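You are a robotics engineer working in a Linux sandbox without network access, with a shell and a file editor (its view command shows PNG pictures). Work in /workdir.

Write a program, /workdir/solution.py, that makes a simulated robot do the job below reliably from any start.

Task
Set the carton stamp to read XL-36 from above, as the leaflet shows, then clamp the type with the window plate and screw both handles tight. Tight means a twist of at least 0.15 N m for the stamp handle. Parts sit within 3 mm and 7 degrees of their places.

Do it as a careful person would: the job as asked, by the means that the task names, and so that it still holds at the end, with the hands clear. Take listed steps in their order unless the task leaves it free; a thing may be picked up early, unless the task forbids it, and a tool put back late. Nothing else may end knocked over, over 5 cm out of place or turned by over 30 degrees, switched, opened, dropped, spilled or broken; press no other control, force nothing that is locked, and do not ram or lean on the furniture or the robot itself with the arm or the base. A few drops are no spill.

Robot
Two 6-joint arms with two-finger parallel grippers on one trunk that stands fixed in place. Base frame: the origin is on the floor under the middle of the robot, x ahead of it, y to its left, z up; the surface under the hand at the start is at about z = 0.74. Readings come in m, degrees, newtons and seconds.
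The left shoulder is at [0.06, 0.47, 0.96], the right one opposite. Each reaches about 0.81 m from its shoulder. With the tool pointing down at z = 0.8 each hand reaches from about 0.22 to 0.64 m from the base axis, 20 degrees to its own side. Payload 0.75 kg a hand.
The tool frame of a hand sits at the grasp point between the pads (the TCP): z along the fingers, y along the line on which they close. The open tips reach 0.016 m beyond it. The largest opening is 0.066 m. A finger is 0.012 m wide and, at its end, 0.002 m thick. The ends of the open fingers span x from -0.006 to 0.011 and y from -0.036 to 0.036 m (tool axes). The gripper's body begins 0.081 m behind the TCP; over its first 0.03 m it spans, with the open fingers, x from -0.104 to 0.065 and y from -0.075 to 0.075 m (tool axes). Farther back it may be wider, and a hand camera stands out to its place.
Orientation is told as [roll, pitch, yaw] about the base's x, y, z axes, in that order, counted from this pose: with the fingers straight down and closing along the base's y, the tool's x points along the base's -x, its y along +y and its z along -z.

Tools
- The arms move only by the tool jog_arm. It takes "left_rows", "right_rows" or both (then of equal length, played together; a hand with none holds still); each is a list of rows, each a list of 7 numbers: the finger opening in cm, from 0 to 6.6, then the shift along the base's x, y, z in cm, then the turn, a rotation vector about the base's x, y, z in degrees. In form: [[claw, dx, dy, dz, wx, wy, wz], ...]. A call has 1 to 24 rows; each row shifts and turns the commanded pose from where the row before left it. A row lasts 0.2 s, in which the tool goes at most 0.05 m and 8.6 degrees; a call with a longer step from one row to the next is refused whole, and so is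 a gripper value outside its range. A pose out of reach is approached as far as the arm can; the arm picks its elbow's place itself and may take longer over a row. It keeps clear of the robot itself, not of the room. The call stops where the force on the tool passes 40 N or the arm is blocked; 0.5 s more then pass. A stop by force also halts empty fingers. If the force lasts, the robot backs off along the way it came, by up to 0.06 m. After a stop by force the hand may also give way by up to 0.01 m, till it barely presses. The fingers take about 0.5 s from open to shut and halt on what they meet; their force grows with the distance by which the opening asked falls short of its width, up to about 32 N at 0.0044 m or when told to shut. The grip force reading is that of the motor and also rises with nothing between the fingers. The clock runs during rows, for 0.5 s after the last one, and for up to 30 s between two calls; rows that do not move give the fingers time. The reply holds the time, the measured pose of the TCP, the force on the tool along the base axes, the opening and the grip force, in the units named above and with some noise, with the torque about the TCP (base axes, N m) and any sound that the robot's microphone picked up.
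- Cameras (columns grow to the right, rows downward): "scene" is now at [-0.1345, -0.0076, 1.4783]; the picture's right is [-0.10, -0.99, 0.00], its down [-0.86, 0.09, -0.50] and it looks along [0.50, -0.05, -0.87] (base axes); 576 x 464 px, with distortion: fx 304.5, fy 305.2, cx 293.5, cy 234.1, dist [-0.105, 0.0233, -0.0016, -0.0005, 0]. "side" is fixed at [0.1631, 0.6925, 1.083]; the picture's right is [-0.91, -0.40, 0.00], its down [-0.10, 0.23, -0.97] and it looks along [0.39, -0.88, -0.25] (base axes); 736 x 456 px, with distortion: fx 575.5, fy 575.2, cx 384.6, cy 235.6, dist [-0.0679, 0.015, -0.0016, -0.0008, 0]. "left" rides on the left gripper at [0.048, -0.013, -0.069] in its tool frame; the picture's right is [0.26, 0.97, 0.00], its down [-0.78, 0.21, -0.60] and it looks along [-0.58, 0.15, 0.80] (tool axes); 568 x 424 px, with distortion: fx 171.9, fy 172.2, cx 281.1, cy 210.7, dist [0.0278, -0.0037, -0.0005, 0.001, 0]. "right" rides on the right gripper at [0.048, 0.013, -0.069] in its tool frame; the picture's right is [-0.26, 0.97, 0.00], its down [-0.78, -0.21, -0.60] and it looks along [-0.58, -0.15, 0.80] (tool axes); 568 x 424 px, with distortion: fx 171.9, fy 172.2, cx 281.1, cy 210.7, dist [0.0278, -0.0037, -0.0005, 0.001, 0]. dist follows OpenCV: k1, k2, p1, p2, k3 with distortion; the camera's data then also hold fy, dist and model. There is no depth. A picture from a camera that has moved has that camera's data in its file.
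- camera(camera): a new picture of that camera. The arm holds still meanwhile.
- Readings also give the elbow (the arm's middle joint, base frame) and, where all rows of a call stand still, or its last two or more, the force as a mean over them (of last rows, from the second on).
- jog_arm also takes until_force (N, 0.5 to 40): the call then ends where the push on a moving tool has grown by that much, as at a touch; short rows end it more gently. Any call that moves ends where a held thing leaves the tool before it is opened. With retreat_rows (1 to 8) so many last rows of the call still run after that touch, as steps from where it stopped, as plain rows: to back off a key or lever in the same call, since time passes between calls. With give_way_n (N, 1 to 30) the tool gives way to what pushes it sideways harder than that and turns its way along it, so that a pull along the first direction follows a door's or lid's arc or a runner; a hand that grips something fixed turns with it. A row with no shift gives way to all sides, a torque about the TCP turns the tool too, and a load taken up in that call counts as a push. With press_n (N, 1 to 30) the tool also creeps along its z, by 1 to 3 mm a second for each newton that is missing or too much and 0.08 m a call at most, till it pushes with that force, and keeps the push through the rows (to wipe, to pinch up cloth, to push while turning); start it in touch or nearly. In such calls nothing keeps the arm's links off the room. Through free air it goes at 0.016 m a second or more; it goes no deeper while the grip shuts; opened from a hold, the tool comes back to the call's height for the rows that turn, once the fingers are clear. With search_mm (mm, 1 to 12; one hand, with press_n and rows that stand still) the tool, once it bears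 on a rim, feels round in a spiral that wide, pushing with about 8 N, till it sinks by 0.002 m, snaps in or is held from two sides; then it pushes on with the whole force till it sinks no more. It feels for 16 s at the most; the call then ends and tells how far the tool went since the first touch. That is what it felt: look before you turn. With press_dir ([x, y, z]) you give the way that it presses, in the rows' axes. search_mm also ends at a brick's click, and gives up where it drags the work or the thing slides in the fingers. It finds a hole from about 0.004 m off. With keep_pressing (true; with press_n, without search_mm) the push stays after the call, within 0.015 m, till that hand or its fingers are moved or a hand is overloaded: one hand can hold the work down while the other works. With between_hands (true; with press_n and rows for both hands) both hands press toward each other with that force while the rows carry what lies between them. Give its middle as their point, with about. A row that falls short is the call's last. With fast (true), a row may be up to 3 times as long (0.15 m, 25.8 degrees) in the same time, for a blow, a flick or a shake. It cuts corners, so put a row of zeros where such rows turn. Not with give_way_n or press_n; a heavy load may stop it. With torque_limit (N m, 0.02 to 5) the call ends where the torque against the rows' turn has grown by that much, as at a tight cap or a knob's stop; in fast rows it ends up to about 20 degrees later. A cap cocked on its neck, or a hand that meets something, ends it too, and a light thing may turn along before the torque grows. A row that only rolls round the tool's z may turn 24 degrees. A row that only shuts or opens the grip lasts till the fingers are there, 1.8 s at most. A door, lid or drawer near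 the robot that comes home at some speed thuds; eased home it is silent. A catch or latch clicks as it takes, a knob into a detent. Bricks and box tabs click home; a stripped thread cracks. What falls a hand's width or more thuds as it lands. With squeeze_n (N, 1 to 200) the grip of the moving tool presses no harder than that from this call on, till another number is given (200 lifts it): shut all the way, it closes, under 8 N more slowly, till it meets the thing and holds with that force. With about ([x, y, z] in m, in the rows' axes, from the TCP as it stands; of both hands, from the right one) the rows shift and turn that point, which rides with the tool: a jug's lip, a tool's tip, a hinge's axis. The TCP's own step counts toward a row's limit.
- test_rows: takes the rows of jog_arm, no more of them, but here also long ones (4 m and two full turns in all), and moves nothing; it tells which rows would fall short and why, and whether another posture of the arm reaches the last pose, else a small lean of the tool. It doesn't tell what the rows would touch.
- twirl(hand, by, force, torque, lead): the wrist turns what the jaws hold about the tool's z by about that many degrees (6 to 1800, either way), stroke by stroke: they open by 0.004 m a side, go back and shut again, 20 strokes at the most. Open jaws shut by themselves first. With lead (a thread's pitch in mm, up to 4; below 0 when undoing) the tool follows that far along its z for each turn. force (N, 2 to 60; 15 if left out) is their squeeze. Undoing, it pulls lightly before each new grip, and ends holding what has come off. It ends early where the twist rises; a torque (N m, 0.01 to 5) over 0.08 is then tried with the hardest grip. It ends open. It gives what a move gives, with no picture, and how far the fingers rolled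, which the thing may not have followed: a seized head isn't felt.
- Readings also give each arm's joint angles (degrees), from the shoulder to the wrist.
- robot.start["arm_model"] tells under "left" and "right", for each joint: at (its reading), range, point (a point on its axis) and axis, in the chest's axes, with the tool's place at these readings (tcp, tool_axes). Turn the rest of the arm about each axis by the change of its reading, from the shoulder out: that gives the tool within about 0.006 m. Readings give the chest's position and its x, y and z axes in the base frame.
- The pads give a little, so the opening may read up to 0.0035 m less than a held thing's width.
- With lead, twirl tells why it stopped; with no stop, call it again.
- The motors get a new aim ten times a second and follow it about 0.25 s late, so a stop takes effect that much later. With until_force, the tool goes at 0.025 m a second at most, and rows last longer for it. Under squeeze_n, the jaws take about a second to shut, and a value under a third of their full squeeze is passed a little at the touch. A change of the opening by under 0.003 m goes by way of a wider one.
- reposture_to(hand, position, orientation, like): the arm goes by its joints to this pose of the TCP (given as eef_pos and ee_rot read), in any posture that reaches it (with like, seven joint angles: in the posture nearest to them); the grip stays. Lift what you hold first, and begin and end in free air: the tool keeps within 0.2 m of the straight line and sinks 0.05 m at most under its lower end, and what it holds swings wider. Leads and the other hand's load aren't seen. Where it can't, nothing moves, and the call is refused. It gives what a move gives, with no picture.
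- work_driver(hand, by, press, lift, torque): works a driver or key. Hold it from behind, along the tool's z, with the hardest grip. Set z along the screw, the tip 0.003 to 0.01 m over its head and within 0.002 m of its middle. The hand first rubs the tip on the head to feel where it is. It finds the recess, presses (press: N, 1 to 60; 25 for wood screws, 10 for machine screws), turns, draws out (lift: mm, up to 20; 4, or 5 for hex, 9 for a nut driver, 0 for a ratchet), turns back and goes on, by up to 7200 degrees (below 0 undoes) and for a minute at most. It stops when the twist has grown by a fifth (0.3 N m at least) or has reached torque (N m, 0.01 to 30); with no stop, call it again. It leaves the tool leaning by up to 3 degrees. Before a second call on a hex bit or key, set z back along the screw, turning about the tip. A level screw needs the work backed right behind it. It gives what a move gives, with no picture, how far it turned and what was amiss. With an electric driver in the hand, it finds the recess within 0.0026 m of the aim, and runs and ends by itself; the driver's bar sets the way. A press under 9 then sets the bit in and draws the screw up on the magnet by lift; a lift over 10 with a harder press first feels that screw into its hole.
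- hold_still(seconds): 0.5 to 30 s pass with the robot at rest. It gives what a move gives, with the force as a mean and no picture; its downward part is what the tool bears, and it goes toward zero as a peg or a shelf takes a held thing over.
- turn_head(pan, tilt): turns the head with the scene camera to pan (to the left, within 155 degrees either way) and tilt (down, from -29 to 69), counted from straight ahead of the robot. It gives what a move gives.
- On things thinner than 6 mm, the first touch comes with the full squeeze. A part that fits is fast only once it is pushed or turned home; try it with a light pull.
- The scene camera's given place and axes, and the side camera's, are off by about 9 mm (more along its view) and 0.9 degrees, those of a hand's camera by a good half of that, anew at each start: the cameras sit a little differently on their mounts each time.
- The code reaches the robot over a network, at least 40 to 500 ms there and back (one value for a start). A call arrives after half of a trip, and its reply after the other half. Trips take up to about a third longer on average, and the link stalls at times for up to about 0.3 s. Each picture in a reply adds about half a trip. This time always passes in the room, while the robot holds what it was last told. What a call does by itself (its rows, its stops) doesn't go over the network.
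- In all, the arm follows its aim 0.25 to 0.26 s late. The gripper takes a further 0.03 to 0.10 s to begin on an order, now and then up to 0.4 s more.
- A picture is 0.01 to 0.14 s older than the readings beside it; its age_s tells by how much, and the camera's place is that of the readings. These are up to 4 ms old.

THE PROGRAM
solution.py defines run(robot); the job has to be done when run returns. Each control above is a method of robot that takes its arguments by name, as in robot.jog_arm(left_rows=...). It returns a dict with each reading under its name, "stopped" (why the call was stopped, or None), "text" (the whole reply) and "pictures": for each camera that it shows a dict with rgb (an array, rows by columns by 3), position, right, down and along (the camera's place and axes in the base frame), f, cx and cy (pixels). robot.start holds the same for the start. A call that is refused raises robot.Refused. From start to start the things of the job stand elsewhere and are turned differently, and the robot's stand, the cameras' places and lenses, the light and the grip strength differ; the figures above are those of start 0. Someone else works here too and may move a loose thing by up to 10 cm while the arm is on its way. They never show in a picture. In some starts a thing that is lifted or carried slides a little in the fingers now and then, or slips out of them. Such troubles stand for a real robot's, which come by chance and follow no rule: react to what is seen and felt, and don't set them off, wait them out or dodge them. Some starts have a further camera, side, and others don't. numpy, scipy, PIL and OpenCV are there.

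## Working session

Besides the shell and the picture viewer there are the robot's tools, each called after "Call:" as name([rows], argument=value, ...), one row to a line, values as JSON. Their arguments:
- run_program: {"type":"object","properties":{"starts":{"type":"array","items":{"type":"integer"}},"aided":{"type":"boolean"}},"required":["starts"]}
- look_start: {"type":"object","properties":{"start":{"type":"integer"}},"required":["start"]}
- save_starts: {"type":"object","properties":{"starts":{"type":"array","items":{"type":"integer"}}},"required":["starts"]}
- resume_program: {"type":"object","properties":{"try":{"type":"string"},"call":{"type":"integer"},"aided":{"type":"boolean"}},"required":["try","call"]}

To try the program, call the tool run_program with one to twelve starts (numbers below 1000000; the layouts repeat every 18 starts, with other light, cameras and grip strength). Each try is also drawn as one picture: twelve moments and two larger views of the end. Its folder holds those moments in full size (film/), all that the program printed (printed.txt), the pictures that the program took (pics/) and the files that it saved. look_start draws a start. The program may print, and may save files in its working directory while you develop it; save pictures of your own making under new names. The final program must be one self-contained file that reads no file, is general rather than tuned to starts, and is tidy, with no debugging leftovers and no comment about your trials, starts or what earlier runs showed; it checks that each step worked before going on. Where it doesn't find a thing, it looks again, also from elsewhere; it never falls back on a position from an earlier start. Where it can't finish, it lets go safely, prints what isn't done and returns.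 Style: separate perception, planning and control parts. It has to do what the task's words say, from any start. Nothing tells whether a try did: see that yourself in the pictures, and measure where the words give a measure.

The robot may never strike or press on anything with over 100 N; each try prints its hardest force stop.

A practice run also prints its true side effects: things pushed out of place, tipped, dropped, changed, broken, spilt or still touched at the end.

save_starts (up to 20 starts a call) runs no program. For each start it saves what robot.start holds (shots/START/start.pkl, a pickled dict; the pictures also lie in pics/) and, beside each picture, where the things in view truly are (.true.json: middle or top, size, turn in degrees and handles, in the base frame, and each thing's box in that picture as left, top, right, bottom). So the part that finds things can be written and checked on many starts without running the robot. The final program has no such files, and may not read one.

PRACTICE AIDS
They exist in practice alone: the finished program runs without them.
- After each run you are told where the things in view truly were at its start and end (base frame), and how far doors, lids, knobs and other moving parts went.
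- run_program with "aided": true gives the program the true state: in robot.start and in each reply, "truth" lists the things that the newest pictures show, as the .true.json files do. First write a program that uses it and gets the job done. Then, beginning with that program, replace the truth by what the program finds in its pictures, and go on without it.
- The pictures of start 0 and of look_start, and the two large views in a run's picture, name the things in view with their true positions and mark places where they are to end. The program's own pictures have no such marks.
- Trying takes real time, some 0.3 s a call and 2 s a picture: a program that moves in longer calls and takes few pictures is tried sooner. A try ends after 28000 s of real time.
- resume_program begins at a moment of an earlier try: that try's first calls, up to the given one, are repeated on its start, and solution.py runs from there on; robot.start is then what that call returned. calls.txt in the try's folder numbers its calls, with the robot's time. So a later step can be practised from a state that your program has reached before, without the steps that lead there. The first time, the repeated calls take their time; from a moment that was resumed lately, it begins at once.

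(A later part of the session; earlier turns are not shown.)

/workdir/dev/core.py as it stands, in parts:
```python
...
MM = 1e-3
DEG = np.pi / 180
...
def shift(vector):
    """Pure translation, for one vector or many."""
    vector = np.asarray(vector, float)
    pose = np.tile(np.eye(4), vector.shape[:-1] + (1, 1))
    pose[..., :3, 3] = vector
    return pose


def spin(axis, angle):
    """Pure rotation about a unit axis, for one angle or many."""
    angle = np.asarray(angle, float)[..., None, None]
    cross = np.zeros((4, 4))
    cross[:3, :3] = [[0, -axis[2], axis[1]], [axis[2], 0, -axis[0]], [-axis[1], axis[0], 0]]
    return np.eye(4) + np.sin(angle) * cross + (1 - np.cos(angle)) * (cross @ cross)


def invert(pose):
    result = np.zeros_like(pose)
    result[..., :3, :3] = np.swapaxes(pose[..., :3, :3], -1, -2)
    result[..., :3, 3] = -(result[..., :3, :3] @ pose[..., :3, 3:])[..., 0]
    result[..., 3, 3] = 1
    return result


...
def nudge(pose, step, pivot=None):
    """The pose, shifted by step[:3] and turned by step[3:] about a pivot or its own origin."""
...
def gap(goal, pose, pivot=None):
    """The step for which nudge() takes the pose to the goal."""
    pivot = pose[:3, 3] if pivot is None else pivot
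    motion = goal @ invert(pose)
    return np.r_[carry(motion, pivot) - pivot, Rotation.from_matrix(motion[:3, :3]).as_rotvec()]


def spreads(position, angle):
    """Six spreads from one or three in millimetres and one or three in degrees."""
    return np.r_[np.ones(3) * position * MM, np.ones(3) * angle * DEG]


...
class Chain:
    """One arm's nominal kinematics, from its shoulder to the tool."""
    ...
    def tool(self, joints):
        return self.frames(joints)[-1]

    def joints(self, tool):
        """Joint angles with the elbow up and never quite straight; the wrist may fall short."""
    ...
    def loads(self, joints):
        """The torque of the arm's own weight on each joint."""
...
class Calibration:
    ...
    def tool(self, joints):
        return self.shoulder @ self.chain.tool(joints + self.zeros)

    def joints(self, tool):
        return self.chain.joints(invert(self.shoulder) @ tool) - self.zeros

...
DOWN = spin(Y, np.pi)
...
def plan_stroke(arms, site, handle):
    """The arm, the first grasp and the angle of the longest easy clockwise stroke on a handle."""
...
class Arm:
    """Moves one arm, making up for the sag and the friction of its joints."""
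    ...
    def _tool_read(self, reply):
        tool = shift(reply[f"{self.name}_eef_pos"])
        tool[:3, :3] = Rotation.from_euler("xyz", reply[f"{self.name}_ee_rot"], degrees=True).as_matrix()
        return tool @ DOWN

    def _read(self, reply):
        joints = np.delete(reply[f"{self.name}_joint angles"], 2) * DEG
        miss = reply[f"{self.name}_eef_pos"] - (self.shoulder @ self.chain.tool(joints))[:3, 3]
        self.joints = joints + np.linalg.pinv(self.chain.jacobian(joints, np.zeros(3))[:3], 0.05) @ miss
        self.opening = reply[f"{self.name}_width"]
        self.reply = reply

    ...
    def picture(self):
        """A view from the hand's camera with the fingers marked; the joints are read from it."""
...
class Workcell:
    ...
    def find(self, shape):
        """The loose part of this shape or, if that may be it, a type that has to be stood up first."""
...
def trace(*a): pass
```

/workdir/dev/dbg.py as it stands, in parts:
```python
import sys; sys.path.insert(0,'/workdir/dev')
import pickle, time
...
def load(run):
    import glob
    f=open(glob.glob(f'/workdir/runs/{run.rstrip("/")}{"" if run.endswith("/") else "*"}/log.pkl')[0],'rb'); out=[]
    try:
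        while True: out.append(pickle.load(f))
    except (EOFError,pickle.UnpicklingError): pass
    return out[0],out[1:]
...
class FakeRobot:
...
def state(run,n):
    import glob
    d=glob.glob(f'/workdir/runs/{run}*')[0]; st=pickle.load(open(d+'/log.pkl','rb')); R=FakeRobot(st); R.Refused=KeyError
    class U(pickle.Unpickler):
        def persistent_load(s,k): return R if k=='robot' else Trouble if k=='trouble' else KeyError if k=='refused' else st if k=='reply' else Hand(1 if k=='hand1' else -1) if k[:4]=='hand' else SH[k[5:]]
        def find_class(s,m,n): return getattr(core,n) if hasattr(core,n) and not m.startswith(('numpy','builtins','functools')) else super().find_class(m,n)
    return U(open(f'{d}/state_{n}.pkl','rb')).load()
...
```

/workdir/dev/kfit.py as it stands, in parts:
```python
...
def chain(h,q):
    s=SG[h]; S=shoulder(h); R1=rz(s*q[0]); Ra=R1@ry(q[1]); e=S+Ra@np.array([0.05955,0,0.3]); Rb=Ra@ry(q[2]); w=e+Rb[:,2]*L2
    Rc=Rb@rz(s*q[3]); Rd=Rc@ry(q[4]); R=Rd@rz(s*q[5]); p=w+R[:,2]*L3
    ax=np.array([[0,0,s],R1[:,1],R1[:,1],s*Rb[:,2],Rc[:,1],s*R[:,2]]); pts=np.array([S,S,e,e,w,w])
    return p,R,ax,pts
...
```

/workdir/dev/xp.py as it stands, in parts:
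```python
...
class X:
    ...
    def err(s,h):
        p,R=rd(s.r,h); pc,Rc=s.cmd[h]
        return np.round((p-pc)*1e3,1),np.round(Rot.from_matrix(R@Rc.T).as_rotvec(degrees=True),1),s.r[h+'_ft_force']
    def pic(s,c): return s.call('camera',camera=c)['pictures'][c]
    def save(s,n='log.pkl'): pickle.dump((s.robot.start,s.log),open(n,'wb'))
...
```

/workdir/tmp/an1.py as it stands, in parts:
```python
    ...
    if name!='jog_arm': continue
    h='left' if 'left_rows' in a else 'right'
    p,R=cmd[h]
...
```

```bash
cd /workdir; grep -n "step\|mishap" runs/026_start17/trace.txt | tail -22 | cut -c1-90; awk '/fitting the left handle/,/fitting the right/' runs/026_start17/trace.txt | cut -c1-150 | tail -22
```

```text
56:  82   182 step setting the type -
81: 107   229 step setting the type 3
113: 149   323 step setting the type 6
161: 222   477 step laying the window plate
179: 248   524 step fitting the left handle
207: 275   574 step fitting the right handle
231: 296   609 step running the left handle down
234: 302   622 mishap something keeps the fingers from a handle
237: 310   635 mishap something keeps the fingers from a handle
258: 351   730 mishap something keeps the fingers from a handle
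261: 361   751 mishap something keeps the fingers from a handle
267: 377   783 mishap something keeps the fingers from a handle
270: 386   803 mishap something keeps the fingers from a handle
276: 399   830 mishap something keeps the fingers from a handle
291: 438   921 mishap something keeps the fingers from a handle
319: 498  1058 step running the right handle down
346: 554  1218 mishap something keeps the fingers from a handle
356: 580  1292 step turning the right handle snug
375: 605  1342 step turning the left handle snug
399: 642  1413 step turning the left handle tight
402: 649  1424 mishap something keeps the fingers from a handle
414: 668  1461 step turning the right handle tight
 259   550 look 61 r True [-0.1  0.1  0.1  0.  -0.1 -0.1]
 259   550 held handle 0.82/50 0.91/56 [-0.7  0.  -0.1 -0.1  0.5  0.1] [-1.5 -0.7  1.1 -1.1  2.8  1.9] True
 261   553 frame 0.59/20 0.97/33 [ 0.4 -0.2 -0. ]
 261   553 look 62 r True [-0.4  0.3 -0.5 -0.  -0.2 -0.1]
 261   553 held handle 0.85/52 0.88/54 [ 0.1 -0.1  0.1 -0.1  0.1  0. ] [-0.1 -0.1  0.3  0.1  0.6  0.6] False
 263   557 aligned [ 0.   0.1 -0.3  0.3 -0.2  0.6]
 264   559 lowered [-0.3 -0.2 -1.5  0.   0.2 -0. ]
 265   559 frame 0.57/20 1.00/36 [ 0.4 -0.1  0. ]
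 265   559 look 63 r True [-0.6  0.4 -0.4  0.1 -0.1 -0.1]
 265   559 held handle 0.84/51 0.88/55 [-0.2 -0.2 -0.2 -0.1  0.1  0. ] [ 0.2  0.3  0.4  0.9 -1.5 -1.1] False
 265   559 foot -1.3
 269   566 aligned [-0.  -0.5  0.1 -0.   0.   0.2]
 270   569 lowered [-0.7  0.7 -3.9  0.1 -0.1 -0.1]
 271   569 frame 0.58/21 1.00/36 [ 0.2 -0.2 -0.1]
 271   569 look 64 r True [-0.4  0.2 -0.3  0.  -0.2 -0.1]
 271   569 held handle 0.83/50 0.98/61 [-0.2 -0.3  0.4  0.6 -0.3 -0.3] [ 0.3  0.1  0.3  1.3 -1.8 -1.5] True
 271   569 foot -4.1
 272   571 handle down [ 0.5  0.4  1.3 -0.2 -0.3  0. ]
 275   574 frame 0.69/24 1.00/35 [ 0.3 -0.1 -0.1]
 275   574 look 65 r True [-0.3  0.3 -0.2  0.  -0.1 -0.1]
 275   574 seated handle 0.83/73 [-0.2 70.2 43.3] [-0.4  0.2  0. ]
 275   574 step fitting the right handle
```

```bash
cd /workdir; awk '/running the left handle/,0' runs/026_start17/trace.txt | cut -c1-140 | grep -v " frame " | head -60
```

```text
 296   609 step running the left handle down
 298   614 look 72 r True [ 0.9  0.3  0.3  0.1  0.1 -0.1]
 302   622 mishap something keeps the fingers from a handle
 306   628 look 73 r True [ 0.9  0.1  0.2  0.   0.  -0.1]
 310   635 mishap something keeps the fingers from a handle
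 314   640 look 74 r True [ 0.  -0.3  0.1  0.   0.   0. ]
 317   650 turn 105.8 z 42.71 twist 0.01 29.8 
 320   655 look 75 r True [-0.2 -0.   0.1 -0.  -0.  -0.1]
 325   666 turn 43.2 z 42.59 twist 0.25 30.4 stopped in row 8 (right hand): the torque grew by the amount asked; the commanded pose is now t
 326   668 turn 7.5 z 42.57 twist -0.03 30.4 
 327   670 turn 7.0 z 42.55 twist -0.14 30.4 
 328   673 turn 47.4 z 42.41 twist 0.12 30.4 
 331   678 look 76 r True [ 0.1 -0.4 -0.2  0.1  0.1  0. ]
 334   688 turn 105.6 z 42.12 twist 0.06 29.8 
 337   694 look 77 r True [-0.1 -0.4  0.   0.   0.1 -0. ]
 339   703 turn 105.5 z 41.83 twist -0.01 30.4 
 342   708 look 78 r True [ 0.2 -0.2 -0.  -0.   0.1  0. ]
 345   719 turn 105.8 z 41.53 twist -0.02 29.6 
 348   725 look 79 r True [-0.1 -0.4 -0.2  0.1  0.   0. ]
 351   730 mishap something keeps the fingers from a handle
 357   743 look 80 l True [-0.7  0.5  0.1  0.1  0.1 -0. ]
 361   751 mishap something keeps the fingers from a handle
 365   756 look 81 l True [-0.5  0.4 -0.1  0.   0.1 -0.1]
 371   772 turn 110.9 z 41.23 twist -0.14 30.4 
 374   778 look 82 l True [-0.4 -0.3  0.3  0.1  0.  -0. ]
 377   783 mishap something keeps the fingers from a handle
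 382   795 look 83 r True [ 0.5 -0.1  0.  -0.   0.1  0. ]
 386   803 mishap something keeps the fingers from a handle
 390   808 look 84 r True [ 0.6 -0.4  0.3  0.1  0.1  0. ]
 393   820 turn 105.3 z 40.93 twist -0.15 29.8 
 396   825 look 85 r True [-0.2 -0.3  0.1  0.   0.1  0. ]
 399   830 mishap something keeps the fingers from a handle
 405   845 look 86 l True [-0.3  0.1  0.1  0.   0.1 -0. ]
 411   862 turn 104.7 z 40.64 twist -0.12 30.2 
 414   867 look 87 l True [-0.3  0.1  0.2  0.1  0.  -0.1]
 417   876 turn 104.4 z 40.35 twist -0.07 29.8 
 420   882 look 88 l True [-0.2  0.   0.1  0.  -0.  -0. ]
 424   891 turn 105.9 z 40.06 twist -0.13 30.4 
 427   897 look 89 l True [-0.4  0.1  0.   0.  -0.  -0. ]
 432   911 turn 105.2 z 39.77 twist -0.08 29.6 
 435   916 look 90 l True [-0.3  0.2  0.1  0.   0.  -0. ]
 438   921 mishap something keeps the fingers from a handle
 442   927 look 91 l True [-0.1  0.  -0.   0.   0.   0. ]
 445   936 turn 99.8 z 39.49 twist -0.15 30.4 
 448   941 look 92 l True [-0.2 -0.2  0.   0.   0.  -0. ]
 452   954 turn 100.7 z 39.21 twist -0.15 30.2 
 455   959 look 93 l True [-0.3 -0.  -0.3  0.   0.  -0. ]
 458   967 turn 99.6 z 38.93 twist -0.10 29.8 
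 461   972 look 94 l True [-0.1  0.1  0.1  0.   0.  -0. ]
 464   980 turn 100.1 z 38.65 twist -0.13 30.4 
 467   986 look 95 l True [-0.2  0.1  0.2  0.  -0.  -0. ]
 470   996 turn 100.2 z 38.38 twist -0.10 30.0 
 473  1001 look 96 l True [-0.2  0.3 -0.1  0.  -0.  -0. ]
 475  1009 turn 100.1 z 38.10 twist -0.23 30.0 
 478  1014 look 97 l True [-0.3  0.1 -0.   0.  -0.  -0. ]
 481  1022 turn 100.2 z 37.82 twist -0.12 30.4 
 484  1027 look 98 l True [-0.4  0.2  0.1  0.  -0.  -0. ]
 488  1039 turn 99.7 z 37.54 twist -0.09 29.8 
 491  1045 look 99 l True [-0.4  0.4  0.1  0.1 -0.  -0. ]
 496  1055 turn 87.0 z 37.30 twist 0.03 30.0 
```

```bash
cd /workdir; cat > tmp/m1.py <<'E'
import sys; sys.path.insert(0,'/workdir/dev')
from dbg import *
np.set_printoptions(precision=1)
run=sys.argv[1]; st,log=load(run); log=[l for l in log if 'refused' not in l[2]]
for a,b in zip(sys.argv[2::2],sys.argv[3::2]):
  for i in range(int(a),int(b)+1):
    n,k,r=log[i-1]
    if 'time' not in r or n=='camera': print(i,n); continue
    h=k.get('hand') or ('left' if 'left_rows' in k else 'right')
    t=r['text']; j=t.find('time')
    print(i,n,h[0],len(k.get(h+'_rows',[])),np.delete(r[h+'_joint angles'],2),np.array(r[h+'_ft_force']).round(0),t[:j][:230].replace('\n',' '))
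E
python tmp/m1.py 026_start17/ 297 303 349 351 358 361 375 377
```

```text
297 jog_arm r 19 [ 35.6  62.3  28.5  35.6  73.8 -70.6] [-17. -11.   0.] 
298 camera
299 jog_arm r 10 [ 35.5  64.9  33.3  36.9  68.1 -74.5] [7. 4. 0.] 
300 jog_arm r 4 [ 35.4  64.8  32.1  36.8  68.8 -73.6] [ 2.  2. -1.] 
301 jog_arm r 4 [ 35.4  64.7  31.3  37.1  69.2 -74.1] [ 2.  2. -1.] 
302 jog_arm r 4 [ 35.4  65.2  29.7  36.7  70.1 -72.8] [-9. -7.  2.] 
303 jog_arm r 1 [ 35.4  65.3  30.1  36.7  69.9 -73.3] [8. 5. 2.] 
349 jog_arm r 4 [ 35.5  65.7  31.   36.7  70.1 -73.3] [-18. -12.   2.] 
350 jog_arm r 4 [ 35.5  65.8  31.3  36.6  69.4 -72.9] [-7. -5.  2.] 
351 jog_arm r 4 [ 35.6  65.8  31.3  36.5  70.1 -73.6] [2. 1. 1.] 
358 jog_arm l 9 [ 54.3  64.   33.3 -31.6  68.4  73.7] [ 10. -14.   1.] 
359 jog_arm l 4 [ 54.1  64.   33.7 -31.7  68.3  73.4] [-3.  4. -1.] 
360 jog_arm l 4 [ 54.1  64.   33.9 -31.5  67.8  73.5] [-2.  4. -1.] 
361 jog_arm l 4 [ 54.1  63.9  31.9 -31.1  69.4  73. ] [-14.  19.   2.] 
375 jog_arm l 4 [ 53.9  66.4  28.7 -30.8  70.   70.7] [-13.  18.   1.] 
376 jog_arm l 4 [ 53.8  66.6  30.4 -31.   69.6  71.5] [-7.  9. -2.] 
377 jog_arm l 4 [ 53.7  66.4  27.2 -30.6  71.3  70.3] [-2.  3.  2.] 
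```

```bash
cd /workdir; cat > tmp/m2.py <<'E'
import sys; sys.path.insert(0,'/workdir/dev')
from dbg import *
np.set_printoptions(precision=1)
job=state('026_start17/'[:-1],296); cell=job.cell; h=cell.site.seated[-2]
arm,grasp,sweep=plan_stroke(cell.arms,cell.site,h); goal=h.pose@grasp
print(arm.name,sweep/DEG,'goal joints',arm.calibration.joints(goal)/DEG,'tilt',np.degrees(np.arccos(-goal[2,2])),'zeros',arm.calibration.zeros/DEG,'bias',arm.bias/DEG)
st,log=load('026_start17/'); log=[l for l in log if 'refused' not in l[2]]
cmd=arm.command
for i in range(297,304):
    n,k,r=log[i-1]
    if n!='jog_arm': continue
    for row in k['right_rows']: cmd=nudge(cmd,np.array(row[1:])*spreads(10,1))
    q=np.delete(r['right_joint angles'],2)*DEG
    c=arm.chain.joints(invert(arm.shoulder)@cmd); w=(invert(arm.shoulder)@cmd)@np.r_[0,0,-Chain.WRIST,1]
    print(i,'cmd',c/DEG,'wrist %.4f'%np.linalg.norm(w[:3]),'read',q/DEG,'gap',gap(goal,arm.calibration.tool(q))/spreads(1,1), 'readmiss',(arm._tool_read(r)[:3,3]-cmd[:3,3])/MM)
for a in np.arange(0,sweep+.01,15*DEG): print(int(a/DEG),arm.calibration.joints(h.pose@spin(Z,-a)@grasp)/DEG)
E
python tmp/m2.py
```

```text
right 105.0 goal joints [ 35.5  64.4  32.4  36.8  68.4 -73.9] tilt 34.999999999999986 zeros [ 0.2  0.1 -0.3 -3.4  1.   2.4] bias [-0.   0.3 -0.5 -0.3  0.8  0.1]
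297 cmd [ 35.4  62.2  26.7  36.   74.  -70.4] wrist 0.6003 read [ 35.6  62.3  28.5  35.6  73.8 -70.6] gap [  2.2   0.5 -41.9   0.3  -0.   -0.4] readmiss [ -4.3  -1.9 -12.3]
299 cmd [ 35.4  64.1  31.4  37.2  68.4 -73.8] wrist 0.5965 read [ 35.5  64.9  33.3  36.9  68.1 -74.5] gap [ 2.4  1.9 10.4  0.5 -0.6 -0.3] readmiss [ -5.5  -3.9 -20.2]
300 cmd [ 35.3  64.3  29.4  36.9  69.7 -73. ] wrist 0.5983 read [ 35.4  64.8  32.1  36.8  68.8 -73.6] gap [ 0.   1.3  2.6  0.2 -0.5  0.1] readmiss [ -5.6  -4.  -22.3]
301 cmd [ 35.3  64.3  29.2  37.3  69.7 -73.4] wrist 0.5984 read [ 35.4  64.7  31.3  37.1  69.2 -74.1] gap [-0.7 -0.6 -3.6 -0.4  0.1 -0.5] readmiss [ -4.9  -3.4 -18.2]
302 cmd [ 35.3  64.5  29.1  37.   69.8 -72.9] wrist 0.5985 read [ 35.4  65.2  29.7  36.7  70.1 -72.8] gap [-1.9 -0.9 -6.5 -0.2 -0.2  0.1] readmiss [ -3.6  -2.1 -12.5]
303 cmd [ 35.3  64.5  29.1  37.   69.8 -72.9] wrist 0.5985 read [ 35.4  65.3  30.1  36.7  69.9 -73.3] gap [-1.3 -0.3 -3.  -0.  -0.2 -0.2] readmiss [ -4.2  -2.6 -15.5]
0 [ 35.5  64.4  32.4  36.8  68.4 -73.9]
14 [ 37.2  55.3  50.5  35.1  52.1 -63.6]
29 [ 39.6  50.5  59.9  28.9  40.1 -46.7]
45 [ 42.6  48.1  64.5  15.4  32.5 -21.6]
59 [45.8 47.9 65.  -3.7 31.6  9.4]
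74 [ 48.9  49.7  61.4 -19.2  37.7  36.6]
90 [ 51.5  53.9  53.3 -26.9  48.9  55.3]
105 [ 53.3  61.5  38.2 -29.5  63.9  67.3]
```

```bash
cd /workdir; cat > tmp/m3.py <<'E'
import sys,glob; sys.path.insert(0,'/workdir/dev')
from dbg import *
np.set_printoptions(precision=2)
noise=[]
for d in sorted(glob.glob('/workdir/runs/026_*')):
    run=d.split('/')[-1]; st,log=load(run+'/'); log=[l for l in log if 'refused' not in l[2]]
    L=[l.split() for l in open(d+'/trace.txt')]; out=[]; prev=0; step=''
    for l in L:
        if not l or not l[0].isdigit(): continue
        n=int(l[0])
        if l[2]=='step': step=l[-1][0]
        if l[2]=='aligned':
            _,k,r=log[n-1]
            if 'time' not in r: _,k,r=log[n-2]
            h='left' if 'left_rows' in k else 'right'
            if 'camera' in k: h=k['camera']
            out.append(f"{step}{r[h+'_joint angles'][3]:.0f}/{n-prev}")
        prev=n
    print(run,*out)
    arms={n:Arm(FakeRobot(st),n) for n in('left','right')}
    for (n0,k0,r0),(n,k,r) in zip(log,log[1:]):
        if n=='camera' and k['camera'] in arms and n0=='jog_arm':
            a=arms[k['camera']]; a._read(r0); raw=np.delete(r0[a.name+'_joint angles'],2)*DEG; q=a.joints.copy(); T=a._tool_read(r0); a.robot.camera=lambda camera:r; v=a.picture()
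            rows=np.array(k0[a.name+'_rows']) if a.name+'_rows' in k0 else None
            if rows is None: continue
            noise.append(np.r_[np.linalg.norm(rows[:,1:4].sum(0)),(raw-a.joints)/DEG,(q-a.joints)/DEG,gap(T,v.stated@invert(a.mount))/spreads(1,1)])
N=np.array(noise)
for lo,hi in((0,1),(1,3),(3,100)):
    m=(N[:,0]>=lo)&(N[:,0]<hi); print(lo,hi,m.sum(),'raw',N[m,1:7].std(0),'fixed',N[m,7:13].std(0),'pose',N[m,13:].std(0))
E
python tmp/m3.py
```

```text
026_start1 X44/0 L45/1 L46/5
026_start17 X45/2 L45/1 -45/1 -44/2 352/1 648/5 p70/6 h53/2 h53/4 h80/3
026_start3 X48/3 L47/1 -59/3 364/3 662/2 p77/2 h53/5 h89/5
026_start5 X46/4 L50/1 -48/2 363/2 645/1 p70/4 p69/3 p71/6 h54/4 h56/4 h56/4 h56/5 h56/6 h54/4 h56/3 h58/3 h58/4
026_start7 X54/2 L44/1 -44/3 350/0 654/3 p73/1 h46/6 h80/1
026_start8 X41/1 L32/1 -60/2 344/0 633/2 p67/3 p68/4 h53/4 h57/8 h66/3
0 1 124 raw [0.05 0.11 0.24 0.15 0.19 0.14] fixed [0.05 0.12 0.24 0.15 0.19 0.14] pose [0.35 0.32 0.35 0.11 0.09 0.06]
1 3 123 raw [0.06 0.17 0.34 0.14 0.23 0.14] fixed [0.05 0.17 0.34 0.13 0.23 0.14] pose [0.38 0.38 0.26 0.08 0.1  0.05]
3 100 360 raw [0.06 0.13 0.25 0.12 0.2  0.13] fixed [0.06 0.13 0.25 0.12 0.2  0.13] pose [0.41 0.43 0.42 0.08 0.1  0.06]
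```

```bash
cd /workdir; cat > tmp/m4.py <<'E'
import sys; sys.path.insert(0,'/workdir/dev')
from dbg import *
np.set_printoptions(precision=1)
run,n0,n1=sys.argv[1],int(sys.argv[2]),int(sys.argv[3]); show_from=int(sys.argv[4]) if len(sys.argv)>4 else n0
job=state(run,n0); cell=job.cell; arms={a.name:a for a in cell.arms}
st,log=load(run+'/'); log=[l for l in log if 'refused' not in l[2]]
for i in range(n0+1,n1+1):
    n,k,r=log[i-1]
    if n=='reposture_to':
        a=arms[k['hand']]; T=shift(k['position']); T[:3,:3]=Rotation.from_euler('xyz',k['orientation'],degrees=True).as_matrix(); a.command=T@DOWN
    if n!='jog_arm':
        if i>=show_from: print(i,n)
        continue
    h='left' if 'left_rows' in k else 'right'; a=arms[h]
    for row in k[h+'_rows']: a.command=nudge(a.command,np.array(row[1:])*spreads(10,1))
    q=np.delete(r[h+'_joint angles'],2)*DEG; c=a.chain.joints(invert(a.shoulder)@a.command)
    if i>=show_from: print(i,h[0],len(k[h+'_rows']),'cmd',c/DEG,'read-cmd',(q-c)/DEG,'tool',a.calibration.tool(q)[:3,3]/MM,'F',np.array(r[h+'_ft_force']).round(0),(r['stopped'] or '')[:40])
E
python tmp/m4.py 026_start17 248 272 255
```

```text
255 r 6 cmd [ 20.   40.   87.7 -28.7  51.6  99. ] read-cmd [-0.1  0.5  0.5  0.3 -0.4  0.1] tool [  27.3 -301.7   29.4] F [2. 1. 2.] 
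256 r 1 cmd [ 20.   40.   87.7 -28.7  51.6  99. ] read-cmd [-0.1  0.5  0.6  0.1 -0.4 -0.2] tool [  27.1 -302.3   29.2] F [2. 2. 5.] 
257 r 9 cmd [ 19.9  30.8  85.2 -25.3  60.6  92.2] read-cmd [-0.   1.5  1.5 -0.  -0.8  0.3] tool [  25.7 -302.7  104.2] F [ 5.  3. -4.] 
258 r 17 cmd [46.9 53.1 44.5 -5.3 55.9 18. ] read-cmd [ 0.1  0.2  1.4  0.1 -0.2  0.3] tool [ -1.   72.5 111. ] F [-13. -13.  -0.] 
259 camera
260 r 6 cmd [47.5 50.6 51.3 -9.2 49.3 19.7] read-cmd [-0.1  2.   0.6  0.4  0.   0. ] tool [-0.8 68.3 90.3] F [14. 14. -1.] 
261 camera
262 r 4 cmd [47.4 50.3 51.5 -8.1 48.9 17.9] read-cmd [ 0.   1.8  1.5  0.1 -0.6  0.1] tool [-3.3 69.4 89.8] F [14. 16. -4.] 
263 r 4 cmd [47.4 50.1 51.8 -8.6 48.6 18.5] read-cmd [ 0.   1.8  1.3  0.2 -0.6  0.3] tool [-2.  69.5 92.1] F [10. 11. -4.] 
264 r 8 cmd [47.5 52.3 50.8 -9.2 48.8 19.6] read-cmd [-0.1  0.3  1.5  0.6 -0.1 -0.1] tool [-1.4 68.9 88.4] F [-12. -13.   0.] 
265 camera
266 r 6 cmd [47.5 50.5 50.1 -9.  50.1 18.9] read-cmd [ 0.   1.7  1.7  0.3 -0.6  0. ] tool [-1.4 69.6 95.2] F [ 4.  5. -5.] 
267 r 4 cmd [47.5 50.4 50.1 -8.5 50.4 19. ] read-cmd [-0.   1.8  1.5  0.4 -0.5 -0.2] tool [-2.7 70.2 95.6] F [12. 14. -3.] 
268 r 4 cmd [47.5 50.4 51.1 -9.  49.5 19.2] read-cmd [-0.   1.7  1.5  0.4 -0.4 -0.2] tool [-3.1 68.4 91.6] F [ 9. 11. -2.] 
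269 r 4 cmd [47.5 50.3 51.3 -8.8 49.2 18.9] read-cmd [-0.   1.7  1.3  0.1 -0.3  0.2] tool [-2.4 68.9 93.1] F [11. 12. -4.] 
270 r 8 cmd [47.6 52.2 51.5 -9.4 48.3 19.8] read-cmd [ 0.   0.5  1.1  0.3 -0.2  0.1] tool [-2.  70.1 86.5] F [2. 2. 2.] 
271 camera
272 r 6 cmd [46.6 53.6 48.  -5.8 51.3 17.9] read-cmd [ 0.3  0.5  1.5 -0.2 -0.3  0.2] tool [-0.7 70.  85.2] F [-12. -12.   0.] 
```

```bash
cd /workdir; cat > tmp/m5.py <<'E'
import sys,glob; sys.path.insert(0,'/workdir/dev')
from dbg import *
np.set_printoptions(precision=2)
D=[]
for d in sorted(glob.glob('/workdir/runs/026_*')):
    run=d.split('/')[-1]; st,log=load(run+'/'); log=[l for l in log if 'refused' not in l[2]]
    arms={n:Arm(FakeRobot(st),n) for n in('left','right')}; last={}
    for i,(n,k,r) in enumerate(log):
        if n=='reposture_to':
            a=arms[k['hand']]; T=shift(k['position']); T[:3,:3]=Rotation.from_euler('xyz',k['orientation'],degrees=True).as_matrix(); a.command=T@DOWN
        if n!='jog_arm': continue
        h='left' if 'left_rows' in k else 'right'; a=arms[h]
        if a.command is None: continue
        C=[a.command]
        for row in k[h+'_rows']: C.append(nudge(C[-1],np.array(row[1:])*spreads(10,1)))
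        a.command=C[-1]
        if r['stopped'] or 'torque_limit' in k or a.opening<.036 and abs(sum(x[6] for x in k[h+'_rows']))>30: a.command=None; a._read(r); continue
        Q=a.chain.joints(invert(a.shoulder)@np.array(C)); a._read(r); q=a.joints.copy()
        if i+1<len(log) and log[i+1][0]=='camera' and log[i+1][1]['camera']==h and len(Q)>5:
            r2=log[i+1][2]; a.robot.camera=lambda camera:r2; T0=a.chain.tool(q); a.picture()
            D.append(np.r_[Q[-1]/DEG,(Q[-3]-Q[-6])/DEG,(q-Q[-1])/DEG,(a.joints-Q[-1])/DEG,a.chain.loads(q),gap(a.chain.tool(a.joints),T0)[:3]/MM])
D=np.array(D); np.save('tmp/creep.npy',D); print(len(D))
for lo,hi in((20,40),(40,50),(50,60),(60,80),(80,140)):
    m=(D[:,2]>=lo)&(D[:,2]<hi); creep=D[m,18:24]-D[m,12:18]; v=D[m,8]
    print(lo,hi,m.sum(),'creep/elbow move',[round(float(np.polyfit(v,creep[:,j],1)[0]),3) for j in (1,2,4)],'creep sd',creep.std(0)[[1,2,4]],'xyz',D[m,30:].std(0))
    for j in (1,2):
        A=np.c_[np.ones(m.sum()),np.sign(D[m,6+j]),v]; c=np.linalg.lstsq(A,D[m,18+j],rcond=None)[0]; print('   joint',j,'load %.1f'%D[m,24+j].mean(),'const,sign,v',c,'res %.2f'%(A@c-D[m,18+j]).std())
E
python tmp/m5.py
```

```text
80
20 40 14 creep/elbow move [0.006, -0.012, 0.008] creep sd [0.22 0.46 0.25] xyz [0.47 0.52 0.43]
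   joint 1 load 9.3 const,sign,v [ 2.04 -0.7   0.01] res 0.37
   joint 2 load 3.6 const,sign,v [-0.37 -0.1  -0.02] res 0.71
40 50 19 creep/elbow move [-0.002, 0.007, -0.004] creep sd [0.14 0.29 0.22] xyz [0.45 0.47 0.24]
   joint 1 load 8.8 const,sign,v [ 1.59 -0.8  -0.  ] res 0.24
   joint 2 load 3.5 const,sign,v [ 0.46 -0.08  0.01] res 0.57
50 60 14 creep/elbow move [0.006, -0.011, 0.005] creep sd [0.12 0.24 0.19] xyz [0.4  0.5  0.22]
   joint 1 load 8.4 const,sign,v [ 1.77 -0.81  0.01] res 0.19
   joint 2 load 3.4 const,sign,v [-0.29  0.41 -0.06] res 0.30
60 80 19 creep/elbow move [-0.001, 0.002, -0.001] creep sd [0.1  0.19 0.15] xyz [0.44 0.48 0.25]
   joint 1 load 7.7 const,sign,v [ 1.31 -0.61 -0.  ] res 0.21
   joint 2 load 3.3 const,sign,v [ 0.26 -0.17 -0.  ] res 0.30
80 140 14 creep/elbow move [-0.005, 0.01, -0.006] creep sd [0.07 0.16 0.17] xyz [0.46 0.39 0.23]
   joint 1 load 6.9 const,sign,v [ 1.16 -0.53  0.01] res 0.19
   joint 2 load 3.0 const,sign,v [ 0.28 -0.24  0.01] res 0.23
```

```bash
cd /workdir; cat > tmp/m6.py <<'E'
import sys,glob; sys.path.insert(0,'/workdir/dev')
from dbg import *
np.set_printoptions(precision=3)
st,log=load('026_start17/'); log=[l for l in log if 'refused' not in l[2]]
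R=[r for n,k,r in log[250:340] if n=='jog_arm' and 'left_rows' not in k]
for key,s in (('left_eef_pos',1000),('left_ee_rot',1),('left_joint angles',1)): print(key,np.diff(np.array([r[key] for r in R])*s,axis=0).std(0)/2**.5,R[0][key],R[1][key])
print([ (k,type(v).__name__) for k,v in log[258][2].items()][:30]); print(log[258][2]['text'][:300]); print(log[258][2]['pictures']['right']['position'])
# still calls of the working arm
D=[]
for (n0,k0,r0),(n,k,r) in zip(log,log[1:]):
    if n==n0=='jog_arm' and 'right_rows' in k and 'right_rows' in k0 and len(k['right_rows'])==1 and k['right_rows'][0][0]>0: D.append(np.r_[(np.array(r['right_eef_pos'])-r0['right_eef_pos'])*1000,np.array(r['right_joint angles'])-r0['right_joint angles']])
print(np.array(D).std(0))
E
python tmp/m6.py
```

```text
left_eef_pos [0.012 0.017 0.014] [0.3626, 0.4451, 1.0429] [0.3626, 0.4451, 1.0429]
left_ee_rot [0.    0.008 0.   ] [0.1, -0.2, 0.0] [0.1, -0.2, 0.0]
left_joint angles [0.    0.008 0.    0.    0.    0.008 0.   ] [4.8, -10.5, 0.0, 104.9, -0.1, 85.4, 4.8] [4.8, -10.5, 0.0, 104.9, -0.1, 85.4, 4.8]
[('stopped', 'NoneType'), ('text', 'str'), ('taken', 'str'), ('truth', 'list'), ('pictures', 'dict')]
taken
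[ 0.451 -0.028  0.906]
[0.803 0.873 2.076 0.073 0.086 0.    0.326 0.173 0.281 0.649]
```

```bash
cd /workdir; sed -n '12,75p' runs/026_start1/trace.txt | cut -c1-170 | grep -v " look "
```

```text
  29    71 at grasp [-0.9 -0.8 -0.  -0.4  0.4  0. ]
  30    72 gripped 21.3 22.0
  33    79 frame 0.87/123 0.97/136 [-0.3  0.2 -0.4]
  33    79 held X 0.30/23 0.84/81 [-1.4  0.1 -0.2 -0.5 -0.   0.1] [ 0.1 -0.4 14.   0.3 -0.3  0.6] True
  35    84 set down [-0.9  1.5 -1.4  0.2 -0.1  0.1]
  37    88 move X right True [-184.9   76.5    5. ] True [ 0.  36.3  0. ]
  42   100 move X right True [-184.3   76.4    4.9] True [ 0.  36.3  0. ]
  47   109 at grasp [-0.6 -0.4  0.2  0.1 -0.1  0.2]
  48   110 gripped 30.9 32.0
  52   122 held X 0.93/101 0.93/103 [ 0.1  0.1  0.8 -0.1 -0.2 -0. ] [ 0.1  0.1  1.  -0.4  1.1 -0.2] False
  54   125 frame 0.93/118 0.92/117 [ 0.1  0.  -0. ]
  54   125 held X 0.88/96 0.88/97 [ 0.  -0.2 -0.2  0.   1.3 -0.1] [ 0.  -0.2 -0.1 -0.   1.4 -0.1] False
  54   125 aligned [ 0.   0.1  0.8  0.9 -0.   0.1]
  55   127 lowered [ 1.   0.9 -3.   0.2  0.1 -0.1]
  56   127 held X 0.91/99 0.91/98 [ 0.1 -0.1 -0.2  0.2  0.1  0.1] [ 0.1 -0.1 -0.3  0.5  0.   0.2] False
  56   127 foot -2.8
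  58   131 slid [-0.2  0.5 -0.2 -0.2  0.5  0.1]
  61   134 seated X 0.94/87 [ 0.3 35.8 -0.1] [-0.3 -0.4 -0.2]
  61   134 step setting the type L
  70   155 move L left False [127.  277.    4.9] True [-70.  75.   0.]
  76   168 at grasp [-0.5 -0.  -0.6  0.6  0.3 -0. ]
  77   170 gripped 17.2 18.0
  80   175 frame 0.88/69 0.85/67 [-0.2 -0.3 -0. ]
  80   175 held L 0.83/62 0.83/62 [-0.5  0.6  0.5  0.2  0.4  0.2] [-0.6  0.6  0.7  0.3  0.6  0.3] False
  82   180 set down [ 1.9 -1.4  0.7 -0.4 -0.   0.4]
  84   184 move L right True [-68.1  73.7  16. ] True [ 0.  16.1  0. ]
  88   195 frame 0.92/133 0.93/135 [ 0.1 -0.3  0. ]
  90   198 move L right True [-68.4  74.7  15.9] True [ 0.  16.1  0. ]
  92   200 frame 0.90/133 0.93/136 [ 0.  -0.4  0. ]
  96   208 at grasp [-0.1 -0.4 -0.3 -0.3 -0.4 -0.1]
  97   209 gripped 30.9 32.0
 101   220 frame 0.92/106 0.92/105 [ 0.   0.1 -0. ]
 101   220 held L 1.00/82 0.99/81 [ 0.6 -0.9  1.1 -0.1  0.9 -0.3] [ 0.4 -1.   1.6 -0.3  1.1 -0.4] False
 103   223 held L 0.92/74 0.92/75 [ 0.  -0.3  0.1 -0.1  0.1  0.1] [-0.  -0.3  0.2 -0.2  0.1  0.1] False
 104   225 aligned [-0.   0.2  0.1  0.2 -0.1  0. ]
 105   227 lowered [ 2.1  1.7 -1.3  0.5 -0.6 -0. ]
 106   227 held L 0.92/75 0.92/75 [ 0.1  0.1 -0.2  0.   0.   0.1] [ 0.2  0.1 -0.4  0.  -0.   0.1] False
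 106   227 foot -1.2
 111   234 aligned [ 0.6  1.3  1.7  0.8 -0.3  0.2]
 112   237 lowered [-0.2  1.1 -4.9 -0.1 -0.   0.1]
 113   237 held L 0.94/76 0.94/76 [-0.2 -0.2 -0.1  0.   0.   0.1] [-0.2 -0.2 -0.1  0.1  0.   0.1] False
 113   237 foot -4.9
 115   241 slid [ 0.   0.3  0.3 -0.2  0.2  0.1]
```

```bash
cd /workdir; cat > tmp/j1.py <<'E'
import sys,glob; sys.path.insert(0,'/workdir/dev')
from dbg import *
np.set_printoptions(precision=0)
# jumps of things while the working hand is far from them
for pat in sys.argv[1:]:
  for d in sorted(glob.glob(f'/workdir/runs/{pat}*')):
    run=d.split('/')[-1]; st,log=load(run+'/'); log=[l for l in log if 'refused' not in l[2]]
    known=[(t['name'],np.array(t['centre'])) for t in st['truth']]; touched=[]; out=[]
    for i,(n,k,r) in enumerate(log):
        if 'time' in r: touched+=[np.array(r[h+'_eef_pos']) for h in('left','right') if r[h+'_eef_pos'][2]<.80]
        if n!='camera': continue
        for t in r.get('truth') or []:
            c=np.array(t['centre']); same=[(np.linalg.norm(c-p),j) for j,(nm,p) in enumerate(known) if nm==t['name']]
            if not same or (t['name']=='stamp handle' and len(same)<2 and min(same)[0]>.02): known.append((t['name'],c)); continue
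            dist,j=min(same)
            if dist>.004 and not any(np.linalg.norm((p-known[j][1])[:2])<(.1 if 'plate' in t['name'] else .035) for p in touched): out.append(f"{i+1}:{t['name']}{(c-known[j][1])*1000}")
            known[j]=(t['name'],c)
    print(run,*out)
E
python tmp/j1.py 025 026 018
```

```text
025_start0 33:letter x type[ -1.   2. -47.] 37:letter x type[ 2.  1. -7.] 260:stamp handle[ 37.  45. -78.]
025_start2 31:letter x type[ -2.   0. -47.] 284:stamp handle[ 0.  1. -9.] 294:stamp handle[-19. -28.  13.] 302:stamp handle[-51. 111.  91.] 302:stamp handle[  51. -111.  -91.] 308:stamp handle[-53. 110.   9.] 310:stamp handle[-53. 110.   9.] 318:stamp handle[-52. 114.  86.] 324:stamp handle[-54. 114.   9.] 327:stamp handle[-54. 114.   9.] 335:stamp handle[  0.   2. -11.] 343:stamp handle[  2.  -2. -13.] 372:stamp handle[   0. -141.   24.] 374:stamp handle[  -1. -140.   12.] 378:stamp handle[  -1. -140.    3.] 382:stamp handle[   0. -140.    0.] 384:stamp handle[   0. -140.    0.] 391:stamp handle[   1. -140.    0.] 398:stamp handle[   2. -140.    0.] 404:stamp handle[   4. -140.    1.] 410:stamp handle[   5. -140.    1.] 416:stamp handle[   7. -140.    1.] 424:stamp handle[  10. -139.    2.] 430:stamp handle[  10. -139.    2.] 436:stamp handle[  11. -139.    3.] 442:stamp handle[  13. -139.    3.] 449:stamp handle[  13. -139.    3.] 456:stamp handle[  16. -139.    3.] 463:stamp handle[  19. -139.    4.] 471:stamp handle[  22. -138.    4.] 478:stamp handle[  23. -138.    5.] 484:stamp handle[  24. -138.    5.] 492:stamp handle[  26. -138.    5.] 500:stamp handle[  26. -138.    4.] 509:stamp handle[  26. -138.    3.] 517:stamp handle[  26. -138.    3.] 524:stamp handle[  26. -138.    2.] 531:stamp handle[  26. -138.    1.] 539:stamp handle[  25. -138.    0.] 546:stamp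 handle[  25. -138.    0.] 585:stamp handle[  26. -137.   -1.] 616:stamp handle[  27. -138.    0.] 629:stamp handle[  27. -138.    0.] 662:stamp handle[  27. -138.    0.]
026_start1 22:letter x type[39. 37.  0.] 54:letter x type[  0.   0. -43.] 56:letter x type[ 1.  1. -7.]
026_start17 31:letter x type[ -5.   0. -51.] 35:letter x type[ 2. -2. -9.] 259:stamp handle[158.  39.  82.] 261:stamp handle[-158.  -39.  -82.] 261:stamp handle[159.  34.  61.] 265:stamp handle[-159.  -34.  -61.] 265:stamp handle[158.  36.  59.] 271:stamp handle[-158.  -36.  -59.] 271:stamp handle[158.  37.  57.] 275:stamp handle[-158.  -37.  -57.] 275:stamp handle[159.  37.  54.] 277:stamp handle[-159.  -37.  -54.] 277:stamp handle[159.  37.  54.] 279:stamp handle[-159.  -37.  -54.] 279:stamp handle[159.  37.  54.] 285:stamp handle[  -1. -139.   23.] 287:stamp handle[   0. -140.   11.] 292:stamp handle[  -1. -140.    0.] 296:stamp handle[  -1. -140.    0.] 298:stamp handle[  -1. -140.    0.] 306:stamp handle[  -1. -140.    0.] 314:stamp handle[  -1. -140.    0.] 320:stamp handle[  -1. -140.    0.] 331:stamp handle[  -1. -139.    0.] 337:stamp handle[  -1. -140.    0.] 342:stamp handle[  -1. -140.    0.] 348:stamp handle[  -1. -139.    1.] 357:stamp handle[   0. -140.    1.] 365:stamp handle[   0. -140.    1.] 374:stamp handle[   1. -140.    1.] 382:stamp handle[  -4. -140.    1.] 390:stamp handle[  -4. -140.    1.] 396:stamp handle[  -4. -140.    1.] 405:stamp handle[  -3. -140.    2.] 414:stamp handle[  -3. -140.    2.] 420:stamp handle[  -2. -140.    2.] 427:stamp handle[  -6. -140.    2.] 435:stamp handle[  -6. -140.    2.] 442:stamp handle[  -8. -140.    3.] 448:stamp handle[  -8. -140.    3.] 455:stamp handle[  -6. -139.    3.] 461:stamp handle[  -7. -141.    3.] 467:stamp handle[  -7. -140.    4.]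 473:stamp handle[  -8. -140.    4.] 478:stamp handle[  -9. -139.    4.] 484:stamp handle[  -9. -140.    4.] 491:stamp handle[ -10. -140.    5.] 503:stamp handle[ -10. -140.    5.] 512:stamp handle[ -14. -140.    4.] 524:stamp handle[ -13. -140.    4.] 537:stamp handle[ -14. -140.    3.] 551:stamp handle[ -16. -140.    2.] 559:stamp handle[ -16. -140.    2.] 567:stamp handle[ -16. -139.    1.] 575:stamp handle[ -16. -140.    0.] 584:stamp handle[ -16. -138.    0.] 608:stamp handle[ -16. -139.   -1.] 620:stamp handle[ -16. -139.   -1.] 633:stamp handle[ -14. -139.   -1.] 645:stamp handle[ -13. -139.    0.] 654:stamp handle[ -13. -139.    0.] 673:stamp handle[ -14. -139.    0.]
026_start3 31:letter x type[ -2.   0. -41.] 36:letter x type[ 0.  1. -9.] 206:stamp handle[  0.  -2. -16.] 276:stamp handle[   0. -140.    0.] 309:stamp handle[   4. -140.    2.] 316:stamp handle[   6. -140.    2.] 322:stamp handle[   6. -140.    3.] 334:stamp handle[   7. -140.    3.] 342:stamp handle[   8. -140.    4.] 350:stamp handle[   9. -140.    4.] 356:stamp handle[  11. -140.    4.] 361:stamp handle[  10. -140.    5.] 366:stamp handle[  10. -140.    5.] 374:stamp handle[  10. -140.    5.] 382:stamp handle[  10. -140.    4.] 390:stamp handle[  10. -140.    4.] 397:stamp handle[   9. -140.    3.] 404:stamp handle[   9. -140.    2.] 432:stamp handle[  11. -140.    0.] 469:stamp handle[  10. -140.    0.] 499:stamp handle[   9. -140.    0.]
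026_start5 32:letter x type[  5.   3. -35.] 249:stamp handle[150. 174.  77.] 251:stamp handle[  0.  -6. -16.] 294:stamp handle[-101.  -34.  -58.] 309:stamp handle[-104.  -37.  -75.] 314:stamp handle[-105.  -34.  -62.] 319:stamp handle[-103.  -33.  -58.] 325:stamp handle[-103.  -35.  -58.] 329:stamp handle[-106.  -36.  -57.] 331:stamp handle[-108.  -35.  -52.] 334:stamp handle[-108.  -35.  -52.]
026_start7 32:letter x type[  0.   0. -40.] 36:letter x type[  0.  -1. -10.] 217:stamp handle[ -3.  -3. -17.] 225:stamp handle[ 0.  0. -5.] 229:stamp handle[ 1.  1. -5.] 253:stamp handle[   2. -142.   24.] 255:stamp handle[   0. -141.    9.] 258:stamp handle[   0. -140.    0.] 262:stamp handle[   0. -140.    0.] 265:stamp handle[   0. -140.    0.] 274:stamp handle[   0. -140.    0.] 280:stamp handle[   0. -140.    0.] 286:stamp handle[   1. -140.    0.] 294:stamp handle[  -1. -140.    1.] 301:stamp handle[  -1. -140.    1.] 309:stamp handle[  -1. -140.    1.] 315:stamp handle[  -1. -140.    2.] 320:stamp handle[  -1. -140.    2.] 325:stamp handle[   1. -140.    2.] 330:stamp handle[   1. -140.    3.] 337:stamp handle[   1. -140.    3.] 342:stamp handle[   1. -140.    3.] 347:stamp handle[   1. -140.    4.] 356:stamp handle[   2. -140.    4.] 364:stamp handle[   0. -140.    4.] 371:stamp handle[   0. -140.    4.] 378:stamp handle[   1. -140.    5.] 385:stamp handle[   1. -140.    5.] 394:stamp handle[   2. -140.    5.] 403:stamp handle[   1. -140.    4.] 410:stamp handle[   0. -140.    4.] 417:stamp handle[  -2. -140.    3.] 425:stamp handle[  -2. -140.    2.] 432:stamp handle[  -2. -140.    1.] 443:stamp handle[  -3. -139.    0.] 455:stamp handle[  -3. -140.    0.] 480:stamp handle[  -4. -140.   -1.] 493:stamp handle[  -3. -140.    0.] 506:stamp handle[  -2. -140.    0.] 531:stamp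 handle[  -3. -140.    0.]
026_start8 73:letter x type[ -5.   0. -46.] 76:letter x type[ 2. -2. -6.]
018_start2 34:letter x type[ -2.  -2. -44.]
```

```bash
cd /workdir; ls runs/025_start2 runs/025_start2/film | grep -v state_ | head -40; cat runs/025_start2/printed.txt | tail -3 | cut -c1-300
```

```text
runs/025_start2:
calls.txt
film
film.png
log.pkl
pics
printed.txt
solution.py
trace.txt
views.pkl

runs/025_start2/film:
00_0s.png
01_60s.png
02_97s.png
03_159s.png
04_250s.png
05_349s.png
06_546s.png
07_716s.png
08_886s.png
09_1095s.png
10_1279s.png
11_1540s.png
calls 676 sim 1540.0 real 1266 mishaps ["mishap a move is out of the arm's reach", "mishap a move is out of the arm's reach", "mishap a move is out of the arm's reach", "mishap a move is out of the arm's reach", 'mishap the right arm stopped: stopped in row 9 (right hand)', 'mishap the right arm sto
```

```bash
cd /workdir; python -c "
import cv2
a=cv2.imread('runs/025_start2/film.png'); print(a.shape); h=a.shape[0]; cv2.imwrite('tmp/a.png',a[int(h*.6):])"
```

```text
(1000, 1280, 3)
```

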